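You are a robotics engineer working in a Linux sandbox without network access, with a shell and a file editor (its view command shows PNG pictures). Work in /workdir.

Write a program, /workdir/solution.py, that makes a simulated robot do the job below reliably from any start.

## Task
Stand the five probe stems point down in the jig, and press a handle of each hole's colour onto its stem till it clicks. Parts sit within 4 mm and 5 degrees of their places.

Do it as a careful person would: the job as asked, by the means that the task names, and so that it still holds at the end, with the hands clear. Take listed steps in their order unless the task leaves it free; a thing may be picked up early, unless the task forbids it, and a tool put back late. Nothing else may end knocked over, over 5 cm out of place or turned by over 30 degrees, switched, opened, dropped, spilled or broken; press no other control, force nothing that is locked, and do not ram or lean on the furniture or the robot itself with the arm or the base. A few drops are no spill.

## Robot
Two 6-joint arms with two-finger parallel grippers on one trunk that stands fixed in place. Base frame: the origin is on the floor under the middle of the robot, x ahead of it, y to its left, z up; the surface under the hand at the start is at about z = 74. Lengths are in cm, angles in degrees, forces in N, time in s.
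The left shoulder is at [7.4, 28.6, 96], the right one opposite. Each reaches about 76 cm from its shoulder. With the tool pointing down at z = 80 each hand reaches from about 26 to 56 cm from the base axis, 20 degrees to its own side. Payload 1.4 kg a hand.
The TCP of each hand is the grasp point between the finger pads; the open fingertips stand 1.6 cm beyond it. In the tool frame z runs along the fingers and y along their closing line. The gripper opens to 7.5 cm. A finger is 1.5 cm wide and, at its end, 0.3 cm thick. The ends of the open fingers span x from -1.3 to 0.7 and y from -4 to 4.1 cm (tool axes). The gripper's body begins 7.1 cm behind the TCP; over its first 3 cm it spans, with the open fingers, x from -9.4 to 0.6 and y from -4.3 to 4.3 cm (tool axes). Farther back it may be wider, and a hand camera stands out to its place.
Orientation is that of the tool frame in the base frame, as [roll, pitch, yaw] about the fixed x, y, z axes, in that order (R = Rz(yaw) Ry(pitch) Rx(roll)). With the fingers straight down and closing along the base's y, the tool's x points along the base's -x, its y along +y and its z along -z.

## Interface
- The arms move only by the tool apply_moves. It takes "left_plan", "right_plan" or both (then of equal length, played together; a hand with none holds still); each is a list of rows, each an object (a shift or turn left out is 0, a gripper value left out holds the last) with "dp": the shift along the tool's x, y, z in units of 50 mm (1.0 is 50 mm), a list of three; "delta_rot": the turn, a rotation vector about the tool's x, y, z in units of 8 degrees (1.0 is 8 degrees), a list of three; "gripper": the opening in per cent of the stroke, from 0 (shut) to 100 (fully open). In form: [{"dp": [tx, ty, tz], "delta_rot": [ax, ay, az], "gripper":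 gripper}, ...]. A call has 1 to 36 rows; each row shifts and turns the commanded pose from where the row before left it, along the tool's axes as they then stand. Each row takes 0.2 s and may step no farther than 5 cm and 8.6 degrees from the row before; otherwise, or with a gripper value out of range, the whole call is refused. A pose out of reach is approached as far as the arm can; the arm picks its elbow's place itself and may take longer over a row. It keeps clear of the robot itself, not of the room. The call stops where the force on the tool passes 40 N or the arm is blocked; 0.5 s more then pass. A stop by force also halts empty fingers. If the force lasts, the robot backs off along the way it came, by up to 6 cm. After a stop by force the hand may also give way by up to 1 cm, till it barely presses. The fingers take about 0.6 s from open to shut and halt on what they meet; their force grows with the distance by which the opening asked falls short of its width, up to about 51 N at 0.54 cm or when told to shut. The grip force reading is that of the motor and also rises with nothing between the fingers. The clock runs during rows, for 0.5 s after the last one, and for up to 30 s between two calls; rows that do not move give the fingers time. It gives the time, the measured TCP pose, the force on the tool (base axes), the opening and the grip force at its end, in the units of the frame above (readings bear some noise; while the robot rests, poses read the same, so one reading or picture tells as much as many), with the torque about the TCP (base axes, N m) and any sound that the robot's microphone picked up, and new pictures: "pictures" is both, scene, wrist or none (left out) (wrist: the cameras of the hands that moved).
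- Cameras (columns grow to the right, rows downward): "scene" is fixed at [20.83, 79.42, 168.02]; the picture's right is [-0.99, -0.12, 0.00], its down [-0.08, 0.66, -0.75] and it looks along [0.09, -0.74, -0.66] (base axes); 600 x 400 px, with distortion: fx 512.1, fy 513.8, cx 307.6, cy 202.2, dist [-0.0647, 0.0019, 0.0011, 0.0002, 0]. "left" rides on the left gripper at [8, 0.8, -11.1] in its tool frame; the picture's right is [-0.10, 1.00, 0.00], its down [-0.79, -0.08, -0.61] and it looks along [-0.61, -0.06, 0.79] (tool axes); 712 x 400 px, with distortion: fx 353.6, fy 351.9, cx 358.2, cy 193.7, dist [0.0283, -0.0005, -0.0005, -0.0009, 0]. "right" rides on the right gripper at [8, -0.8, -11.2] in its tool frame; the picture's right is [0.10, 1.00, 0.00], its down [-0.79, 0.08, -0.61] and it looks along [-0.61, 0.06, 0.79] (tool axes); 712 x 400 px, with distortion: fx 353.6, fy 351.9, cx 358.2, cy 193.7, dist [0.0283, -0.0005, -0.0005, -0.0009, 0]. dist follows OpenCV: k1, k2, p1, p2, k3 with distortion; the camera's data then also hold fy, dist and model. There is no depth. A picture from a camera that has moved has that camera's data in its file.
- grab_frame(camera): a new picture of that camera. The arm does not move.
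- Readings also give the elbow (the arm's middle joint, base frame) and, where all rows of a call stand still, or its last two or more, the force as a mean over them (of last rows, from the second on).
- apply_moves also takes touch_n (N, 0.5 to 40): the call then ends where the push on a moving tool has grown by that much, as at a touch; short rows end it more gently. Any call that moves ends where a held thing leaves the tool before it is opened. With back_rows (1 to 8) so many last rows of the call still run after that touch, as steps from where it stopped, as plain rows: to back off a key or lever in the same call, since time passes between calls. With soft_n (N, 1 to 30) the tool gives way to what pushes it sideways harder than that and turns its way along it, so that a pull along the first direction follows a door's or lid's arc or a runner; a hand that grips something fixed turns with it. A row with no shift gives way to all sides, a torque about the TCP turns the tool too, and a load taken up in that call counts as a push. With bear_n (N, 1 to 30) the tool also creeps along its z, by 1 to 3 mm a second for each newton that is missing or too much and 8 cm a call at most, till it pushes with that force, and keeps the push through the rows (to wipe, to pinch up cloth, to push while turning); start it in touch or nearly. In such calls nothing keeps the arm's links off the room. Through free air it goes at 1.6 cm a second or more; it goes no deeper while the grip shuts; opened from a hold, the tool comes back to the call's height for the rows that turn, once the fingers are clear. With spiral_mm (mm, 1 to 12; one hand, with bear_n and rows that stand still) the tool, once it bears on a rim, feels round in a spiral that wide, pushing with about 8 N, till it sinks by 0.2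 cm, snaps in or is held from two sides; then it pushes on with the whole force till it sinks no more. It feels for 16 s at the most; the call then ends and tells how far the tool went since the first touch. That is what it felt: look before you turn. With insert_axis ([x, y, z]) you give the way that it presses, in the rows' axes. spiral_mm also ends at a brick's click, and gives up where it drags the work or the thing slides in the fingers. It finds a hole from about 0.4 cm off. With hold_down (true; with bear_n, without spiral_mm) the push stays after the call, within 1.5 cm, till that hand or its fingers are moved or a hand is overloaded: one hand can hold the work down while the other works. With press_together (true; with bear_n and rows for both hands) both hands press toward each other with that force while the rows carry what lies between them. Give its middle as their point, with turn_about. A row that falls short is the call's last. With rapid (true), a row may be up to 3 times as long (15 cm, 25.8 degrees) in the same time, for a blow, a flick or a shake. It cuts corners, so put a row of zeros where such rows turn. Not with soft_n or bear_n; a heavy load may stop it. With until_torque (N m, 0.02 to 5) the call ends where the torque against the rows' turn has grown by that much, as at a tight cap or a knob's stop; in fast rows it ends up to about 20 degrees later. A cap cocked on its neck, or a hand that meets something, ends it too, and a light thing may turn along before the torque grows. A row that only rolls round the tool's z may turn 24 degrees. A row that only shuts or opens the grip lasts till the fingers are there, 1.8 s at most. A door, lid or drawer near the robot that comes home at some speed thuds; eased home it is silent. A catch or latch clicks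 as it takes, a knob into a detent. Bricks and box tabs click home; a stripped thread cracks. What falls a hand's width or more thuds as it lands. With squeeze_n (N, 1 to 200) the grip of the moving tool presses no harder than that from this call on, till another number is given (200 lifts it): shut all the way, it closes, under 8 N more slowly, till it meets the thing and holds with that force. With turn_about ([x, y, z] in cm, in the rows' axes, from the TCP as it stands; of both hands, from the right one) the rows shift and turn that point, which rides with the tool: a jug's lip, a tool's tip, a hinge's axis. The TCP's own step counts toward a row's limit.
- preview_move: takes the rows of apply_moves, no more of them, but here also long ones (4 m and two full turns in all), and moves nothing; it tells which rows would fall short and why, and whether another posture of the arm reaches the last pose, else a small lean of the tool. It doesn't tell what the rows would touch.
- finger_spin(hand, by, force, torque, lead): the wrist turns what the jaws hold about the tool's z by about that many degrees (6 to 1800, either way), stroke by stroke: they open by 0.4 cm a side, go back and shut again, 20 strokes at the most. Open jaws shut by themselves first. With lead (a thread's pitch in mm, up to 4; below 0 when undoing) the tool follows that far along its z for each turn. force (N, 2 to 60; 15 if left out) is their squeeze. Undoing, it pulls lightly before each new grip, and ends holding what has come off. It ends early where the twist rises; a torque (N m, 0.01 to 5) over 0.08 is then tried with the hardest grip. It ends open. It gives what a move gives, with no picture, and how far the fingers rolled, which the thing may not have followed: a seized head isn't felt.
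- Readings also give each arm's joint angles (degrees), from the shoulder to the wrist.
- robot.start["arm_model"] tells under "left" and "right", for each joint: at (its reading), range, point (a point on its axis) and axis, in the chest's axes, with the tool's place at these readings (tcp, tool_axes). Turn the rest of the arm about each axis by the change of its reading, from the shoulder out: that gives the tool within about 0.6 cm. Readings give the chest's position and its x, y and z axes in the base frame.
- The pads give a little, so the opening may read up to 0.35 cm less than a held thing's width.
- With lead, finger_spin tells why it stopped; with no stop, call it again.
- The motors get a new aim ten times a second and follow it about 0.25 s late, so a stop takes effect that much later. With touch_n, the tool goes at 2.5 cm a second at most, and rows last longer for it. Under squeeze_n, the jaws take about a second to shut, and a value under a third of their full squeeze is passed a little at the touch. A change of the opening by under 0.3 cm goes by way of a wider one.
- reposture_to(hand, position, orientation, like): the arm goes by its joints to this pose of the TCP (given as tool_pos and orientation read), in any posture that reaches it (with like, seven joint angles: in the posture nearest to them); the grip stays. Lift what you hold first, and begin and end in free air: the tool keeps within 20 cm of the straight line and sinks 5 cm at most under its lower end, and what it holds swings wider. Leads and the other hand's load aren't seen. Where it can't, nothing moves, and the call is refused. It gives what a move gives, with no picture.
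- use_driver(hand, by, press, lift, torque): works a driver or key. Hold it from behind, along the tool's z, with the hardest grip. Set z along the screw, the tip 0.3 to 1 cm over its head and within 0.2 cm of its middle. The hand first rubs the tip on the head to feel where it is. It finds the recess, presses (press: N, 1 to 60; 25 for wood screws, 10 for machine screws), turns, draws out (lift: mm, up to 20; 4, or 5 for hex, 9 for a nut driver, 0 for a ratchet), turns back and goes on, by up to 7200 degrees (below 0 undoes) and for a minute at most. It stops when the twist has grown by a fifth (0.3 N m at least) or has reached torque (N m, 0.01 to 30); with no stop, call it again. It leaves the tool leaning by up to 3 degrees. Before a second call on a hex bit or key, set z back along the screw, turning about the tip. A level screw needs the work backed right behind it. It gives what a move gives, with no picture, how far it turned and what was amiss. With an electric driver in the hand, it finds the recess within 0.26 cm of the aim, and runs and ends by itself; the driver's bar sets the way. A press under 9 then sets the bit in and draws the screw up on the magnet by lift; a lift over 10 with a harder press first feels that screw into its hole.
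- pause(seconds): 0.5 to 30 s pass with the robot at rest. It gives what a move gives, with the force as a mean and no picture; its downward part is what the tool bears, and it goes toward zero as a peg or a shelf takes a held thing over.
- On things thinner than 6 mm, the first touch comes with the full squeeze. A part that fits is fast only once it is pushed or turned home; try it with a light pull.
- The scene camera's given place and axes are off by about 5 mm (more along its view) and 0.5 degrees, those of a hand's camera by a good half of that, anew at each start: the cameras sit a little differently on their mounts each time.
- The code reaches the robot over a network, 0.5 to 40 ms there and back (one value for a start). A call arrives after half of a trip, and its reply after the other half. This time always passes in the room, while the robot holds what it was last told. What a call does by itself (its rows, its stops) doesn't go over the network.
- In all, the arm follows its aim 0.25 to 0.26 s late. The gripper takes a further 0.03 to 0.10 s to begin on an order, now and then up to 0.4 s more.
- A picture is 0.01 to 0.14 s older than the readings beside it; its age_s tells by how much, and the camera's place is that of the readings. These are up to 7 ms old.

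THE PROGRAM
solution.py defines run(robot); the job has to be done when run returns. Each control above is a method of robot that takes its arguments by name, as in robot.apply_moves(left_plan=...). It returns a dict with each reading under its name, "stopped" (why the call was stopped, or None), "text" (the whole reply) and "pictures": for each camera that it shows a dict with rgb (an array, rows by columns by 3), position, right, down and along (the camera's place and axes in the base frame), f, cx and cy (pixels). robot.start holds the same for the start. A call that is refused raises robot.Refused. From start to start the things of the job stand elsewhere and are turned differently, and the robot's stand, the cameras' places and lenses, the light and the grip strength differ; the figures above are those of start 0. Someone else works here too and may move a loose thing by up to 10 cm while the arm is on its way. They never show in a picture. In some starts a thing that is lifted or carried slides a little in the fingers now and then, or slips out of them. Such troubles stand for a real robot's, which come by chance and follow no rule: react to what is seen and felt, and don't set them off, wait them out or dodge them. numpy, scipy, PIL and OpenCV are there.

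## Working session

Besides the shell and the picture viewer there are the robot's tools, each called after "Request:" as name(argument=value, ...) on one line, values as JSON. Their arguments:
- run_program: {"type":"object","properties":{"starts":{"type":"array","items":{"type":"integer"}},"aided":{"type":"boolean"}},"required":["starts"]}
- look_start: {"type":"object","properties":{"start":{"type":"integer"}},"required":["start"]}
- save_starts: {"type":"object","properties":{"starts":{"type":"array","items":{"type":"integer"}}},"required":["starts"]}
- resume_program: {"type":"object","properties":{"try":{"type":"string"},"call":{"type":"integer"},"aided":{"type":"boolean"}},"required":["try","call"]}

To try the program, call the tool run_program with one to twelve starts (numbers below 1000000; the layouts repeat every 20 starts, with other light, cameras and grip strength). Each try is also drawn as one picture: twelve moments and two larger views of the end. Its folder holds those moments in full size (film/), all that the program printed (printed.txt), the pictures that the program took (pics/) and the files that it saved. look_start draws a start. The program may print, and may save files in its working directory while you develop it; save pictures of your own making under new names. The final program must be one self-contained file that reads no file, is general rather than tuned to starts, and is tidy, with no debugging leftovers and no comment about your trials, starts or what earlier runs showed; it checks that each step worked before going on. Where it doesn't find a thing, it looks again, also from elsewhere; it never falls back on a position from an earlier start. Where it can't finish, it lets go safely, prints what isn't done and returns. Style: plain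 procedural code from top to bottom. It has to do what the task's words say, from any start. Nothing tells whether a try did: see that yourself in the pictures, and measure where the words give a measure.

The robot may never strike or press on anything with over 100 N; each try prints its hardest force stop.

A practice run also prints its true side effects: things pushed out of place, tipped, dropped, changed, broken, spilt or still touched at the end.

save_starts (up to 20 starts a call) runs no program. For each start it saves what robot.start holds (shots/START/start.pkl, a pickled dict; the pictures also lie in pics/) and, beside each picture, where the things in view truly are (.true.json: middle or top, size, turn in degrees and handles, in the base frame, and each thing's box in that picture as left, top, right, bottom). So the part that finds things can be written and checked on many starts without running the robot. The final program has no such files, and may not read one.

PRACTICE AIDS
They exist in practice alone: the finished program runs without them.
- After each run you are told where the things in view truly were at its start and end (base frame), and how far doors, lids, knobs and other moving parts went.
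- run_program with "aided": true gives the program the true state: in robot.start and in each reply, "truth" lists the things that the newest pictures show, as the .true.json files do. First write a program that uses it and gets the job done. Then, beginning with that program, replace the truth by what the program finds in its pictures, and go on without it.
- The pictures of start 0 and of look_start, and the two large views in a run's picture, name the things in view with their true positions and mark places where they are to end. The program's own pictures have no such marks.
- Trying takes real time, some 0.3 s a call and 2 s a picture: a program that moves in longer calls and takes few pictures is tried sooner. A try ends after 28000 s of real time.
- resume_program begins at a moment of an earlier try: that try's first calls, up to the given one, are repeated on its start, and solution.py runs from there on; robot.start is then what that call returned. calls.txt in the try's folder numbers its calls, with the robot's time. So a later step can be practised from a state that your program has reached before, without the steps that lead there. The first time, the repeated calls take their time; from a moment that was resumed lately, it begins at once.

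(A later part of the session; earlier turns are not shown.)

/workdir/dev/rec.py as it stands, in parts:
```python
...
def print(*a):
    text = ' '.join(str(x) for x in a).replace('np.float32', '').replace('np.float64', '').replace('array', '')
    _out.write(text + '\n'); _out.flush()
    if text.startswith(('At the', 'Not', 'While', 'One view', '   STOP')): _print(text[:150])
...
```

View /workdir/v/end_check.png

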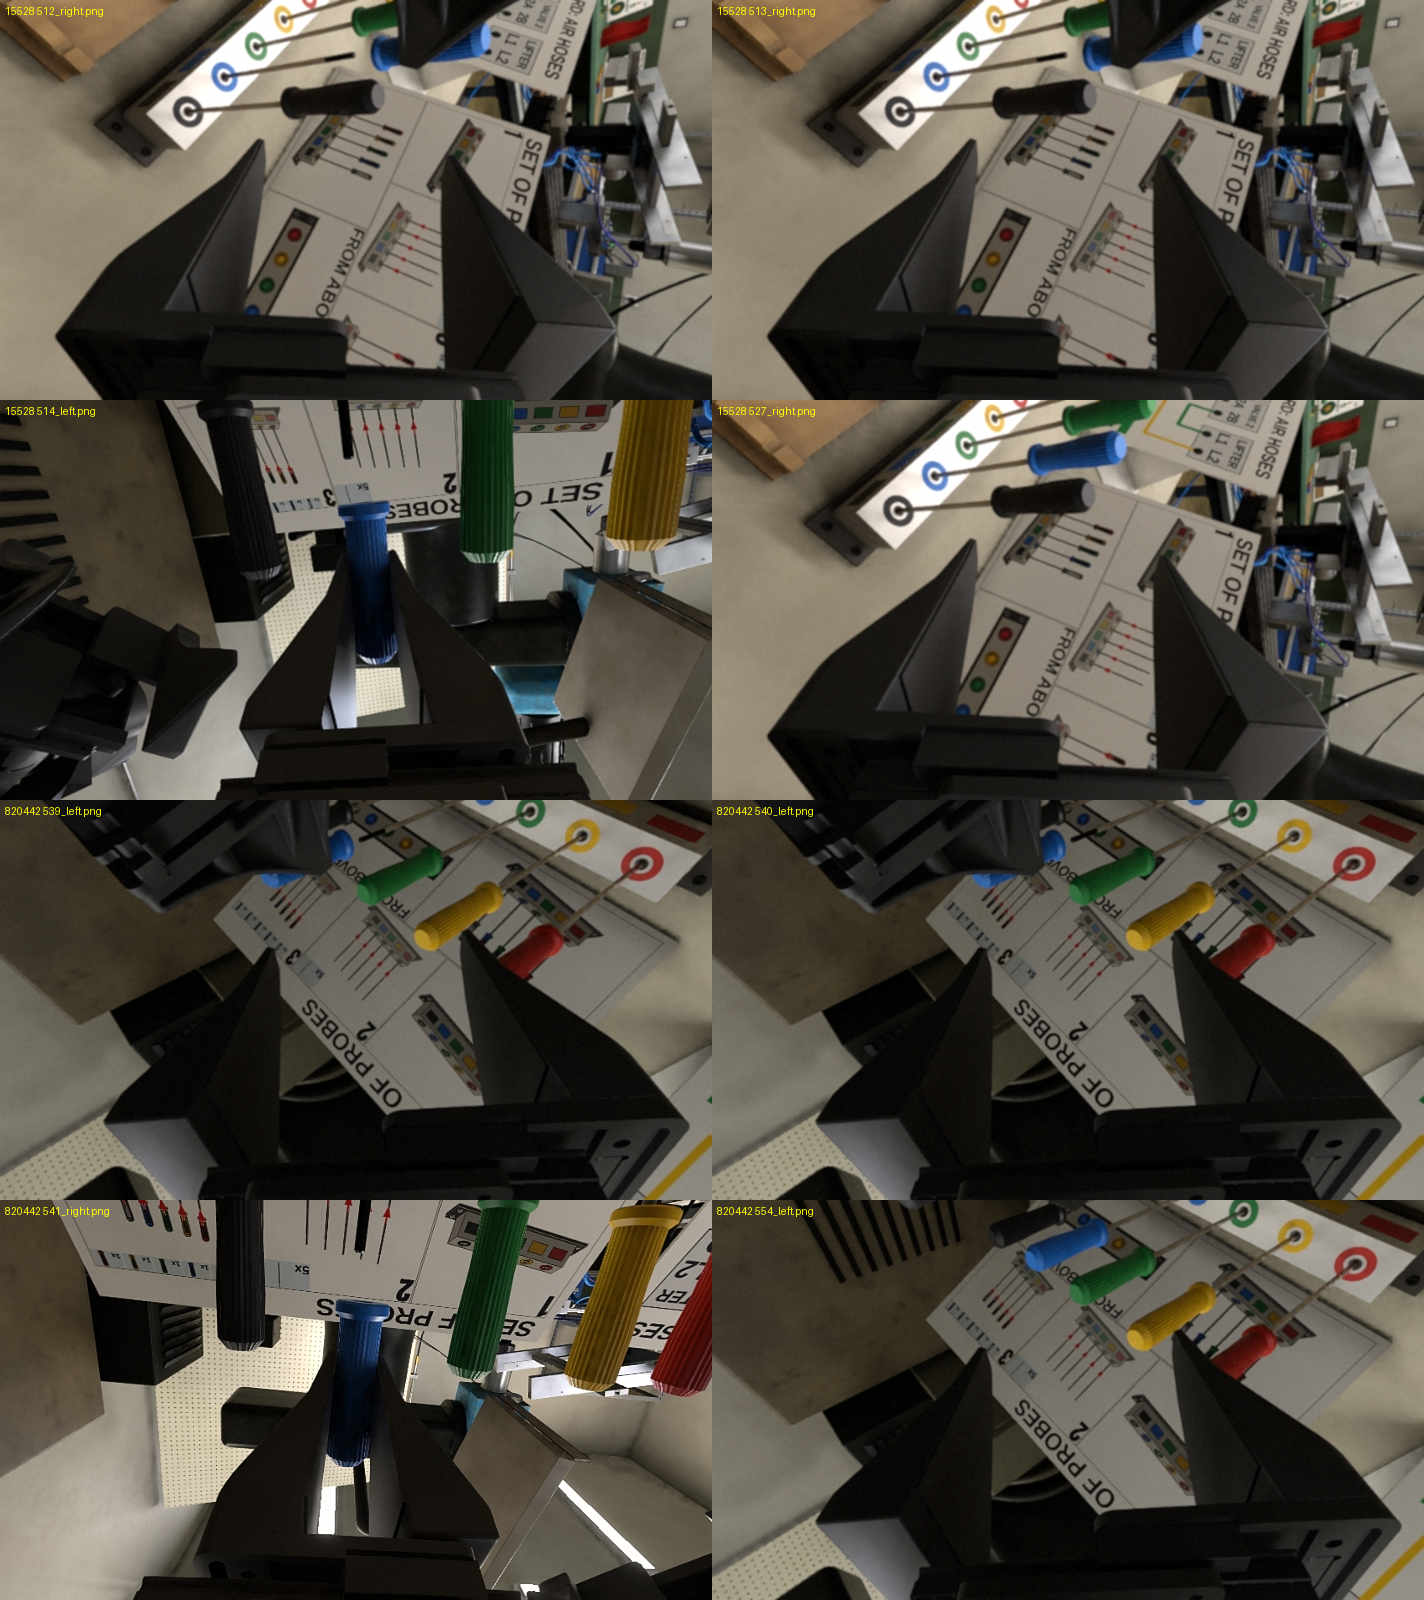

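```bash
cd /workdir && python3 - <<'E'
import glob,os
from PIL import Image, ImageDraw
f=sorted(glob.glob('runs/056_start15528/pics/*.png'))
print([os.path.basename(x) for x in f[-24:]])
im=Image.new('RGB',(1424,1400))
for k,n in enumerate(['499_left.png','503_right.png','493_left.png','480_right.png']):
    p=Image.open('runs/056_start15528/pics/'+n).convert('RGB'); ImageDraw.Draw(p).text((5,5),n,fill=(255,255,0))
    im.paste(p,((k%2)*712,(k//2)*400))
for k,n in enumerate(['10_721s.png','11_792s.png']):
    p=Image.open('runs/056_start15528/film/'+n).convert('RGB'); print(p.size)
    w,h=p.size
    p=p.crop((int(w*.15),int(h*.25),int(w*.55),int(h*.75))).resize((712,593),Image.LANCZOS); ImageDraw.Draw(p).text((5,5),n,fill=(255,255,0))
    im.paste(p,(k*712,800))
im.save('v/end_check2.png')
E
```

```text
['423_right.png', '424_left.png', '438_right.png', '441_left.png', '443_left.png', '446_left.png', '452_left.png', '457_right.png', '461_right.png', '465_right.png', '466_right.png', '467_left.png', '480_right.png', '485_left.png', '488_left.png', '490_left.png', '493_left.png', '499_left.png', '503_right.png', '508_right.png', '512_right.png', '513_right.png', '514_left.png', '527_right.png']
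(640, 400)
(640, 400)
```

View /workdir/v/end_check2.png

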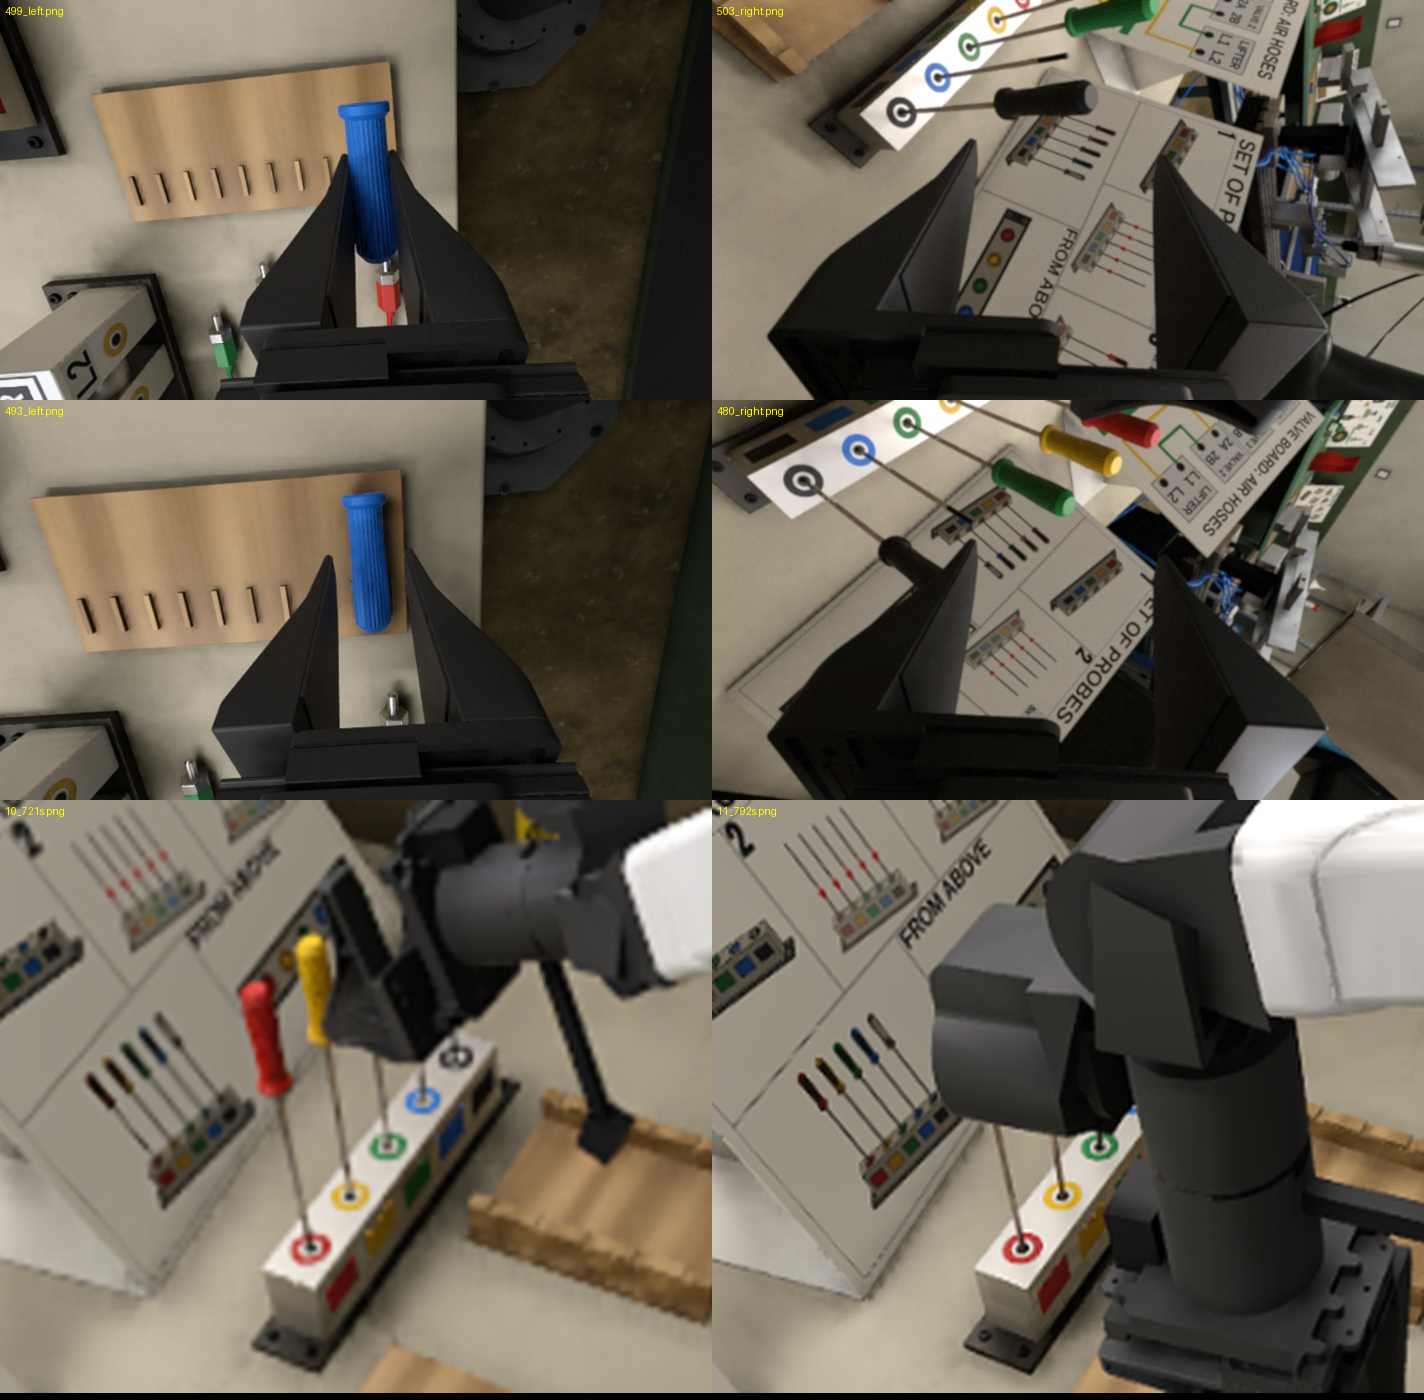

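```bash
cd /workdir && cat > solution.py <<'E'
import numpy as np
from scipy.spatial.transform import Rotation


def run(robot):
    R = Rotation.from_euler("xyz", robot.start["right_orientation"], degrees=True).as_matrix()
    print(robot.start["right_tool_pos"], robot.start["left_tool_pos"])
    step = (R.T @ np.array([0.0, 2.0, 0.5]) / 5).tolist()
    r = robot.apply_moves(right_plan=[{"dp": step}] * 4, pictures="both")
    for t in r.get("truth", []):
        print(t)
E
```

```text
(no output)
```

Request:
resume_program(try="056_start15528", call=480)

```text
start 15528: the program ran to its end; ended at 794 s after 1 calls; force stops 0; side effects: none; picture: runs/057_start15528/film.png
truly, at the start (base frame, cm): probe stem middle [31.3, -0.9, 76.6], turned 90.0 degrees; probe stem middle [34.9, -1.2, 76.6], turned 90.0 degrees; probe stem middle [38.5, -1.4, 76.6], turned 90.0 degrees; probe stem middle [42.1, -1.0, 76.6], turned 90.0 degrees; probe stem middle [45.7, -1.2, 76.6], turned 90.0 degrees; red handle middle [40.6, 20.1, 75.7], turned 81.0 degrees; yellow handle middle [33.5, 20.4, 75.7], turned 81.0 degrees; green handle middle [44.2, 20.0, 75.7], turned 81.0 degrees; blue handle middle [29.9, 20.5, 75.7], turned 81.0 degrees; black handle middle [37.0, 20.2, 75.7], turned 81.0 degrees; handle board middle [37.0, 20.2, 74.5], turned -92.0 degrees; red hose plug middle [30.2, 29.9, 74.7], turned 90.0 degrees; stem rest middle [38.5, -1.2, 75.4], turned -90.0 degrees; blue hose plug middle [38.8, 29.9, 74.7], turned 90.0 degrees; yellow hose plug middle [34.5, 33.9, 74.7], turned 90.0 degrees; green hose plug middle [43.1, 33.9, 74.7], turned 90.0 degrees
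truly, at the end (base frame, cm): probe stem middle [52.9, -4.5, 84.9], turned -155.0 degrees; probe stem middle [52.9, 0.1, 84.9], turned -164.0 degrees; probe stem middle [53.1, 14.5, 84.9], turned -152.0 degrees; probe stem middle [52.9, 9.7, 84.9], turned -160.0 degrees; probe stem middle [52.9, 4.9, 84.9], turned -157.0 degrees; red handle middle [53.2, 14.3, 95.7], turned 167.0 degrees; yellow handle middle [52.7, 9.6, 95.7], turned -168.0 degrees; green handle middle [52.8, 4.7, 95.7], turned -176.0 degrees; blue handle middle [52.8, -0.1, 95.7], turned 170.0 degrees; black handle middle [52.8, -4.3, 95.7], turned 159.0 degrees; red hose plug middle [30.2, 29.9, 74.7], turned 90.0 degrees; yellow hose plug middle [34.5, 33.9, 74.7], turned 90.0 degrees; blue hose plug middle [38.8, 29.9, 74.7], turned 90.0 degrees; handle board middle [38.0, 19.7, 74.5], turned -89.0 degrees; green hose plug middle [43.1, 33.9, 74.7], turned 90.0 degrees; stem rest middle [38.1, -1.3, 75.4], turned -90.0 degrees
[21.7, -30.73, 100.15] [21.48, 31.26, 99.78]
```

```bash
cd /workdir && cp final_v6.py solution.py && md5sum solution.py final_v6.py runs/056_start*/solution.py && python3 -m py_compile solution.py && echo compiled && (grep -nE '#D|LOG|truth|open\(|pickle|imwrite|imread' solution.py || echo "no debug or file access") && grep -n '^def run' solution.py && wc -l solution.py && for d in runs/056_start*; do echo "$d: $(tr '\n' ' ' < $d/printed.txt)"; done
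```

```text
418e1675b4d692439058afe8bfee3c7e  solution.py
418e1675b4d692439058afe8bfee3c7e  final_v6.py
418e1675b4d692439058afe8bfee3c7e  runs/056_start133393/solution.py
418e1675b4d692439058afe8bfee3c7e  runs/056_start15528/solution.py
418e1675b4d692439058afe8bfee3c7e  runs/056_start2872/solution.py
418e1675b4d692439058afe8bfee3c7e  runs/056_start350003/solution.py
418e1675b4d692439058afe8bfee3c7e  runs/056_start39979/solution.py
418e1675b4d692439058afe8bfee3c7e  runs/056_start481570/solution.py
418e1675b4d692439058afe8bfee3c7e  runs/056_start555517/solution.py
418e1675b4d692439058afe8bfee3c7e  runs/056_start64009/solution.py
418e1675b4d692439058afe8bfee3c7e  runs/056_start7104/solution.py
418e1675b4d692439058afe8bfee3c7e  runs/056_start76674/solution.py
418e1675b4d692439058afe8bfee3c7e  runs/056_start820442/solution.py
418e1675b4d692439058afe8bfee3c7e  runs/056_start902246/solution.py
compiled
no debug or file access
1448:def run(robot):
1468 solution.py
runs/056_start133393: All five probes stand in the jig, and each handle has clicked. 
runs/056_start15528: All five probes stand in the jig, and each handle has clicked. 
runs/056_start2872: All five probes stand in the jig, and each handle has clicked. 
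runs/056_start350003: All five probes stand in the jig, and each handle has clicked. 
runs/056_start39979: All five probes stand in the jig, and each handle has clicked. 
runs/056_start481570: All five probes stand in the jig, and each handle has clicked. 
runs/056_start555517: All five probes stand in the jig, and each handle has clicked. 
runs/056_start64009: All five probes stand in the jig, and each handle has clicked. 
runs/056_start7104: At the green hole: the part slipped out of the left hand. At the red hole: the part slipped out of the right hand. All five probes stand in the jig, and each handle has clicked. 
runs/056_start76674: All five probes stand in the jig, and each handle has clicked. 
runs/056_start820442: All five probes stand in the jig, and each handle has clicked. 
runs/056_start902246: All five probes stand in the jig, and each handle has clicked. 
```

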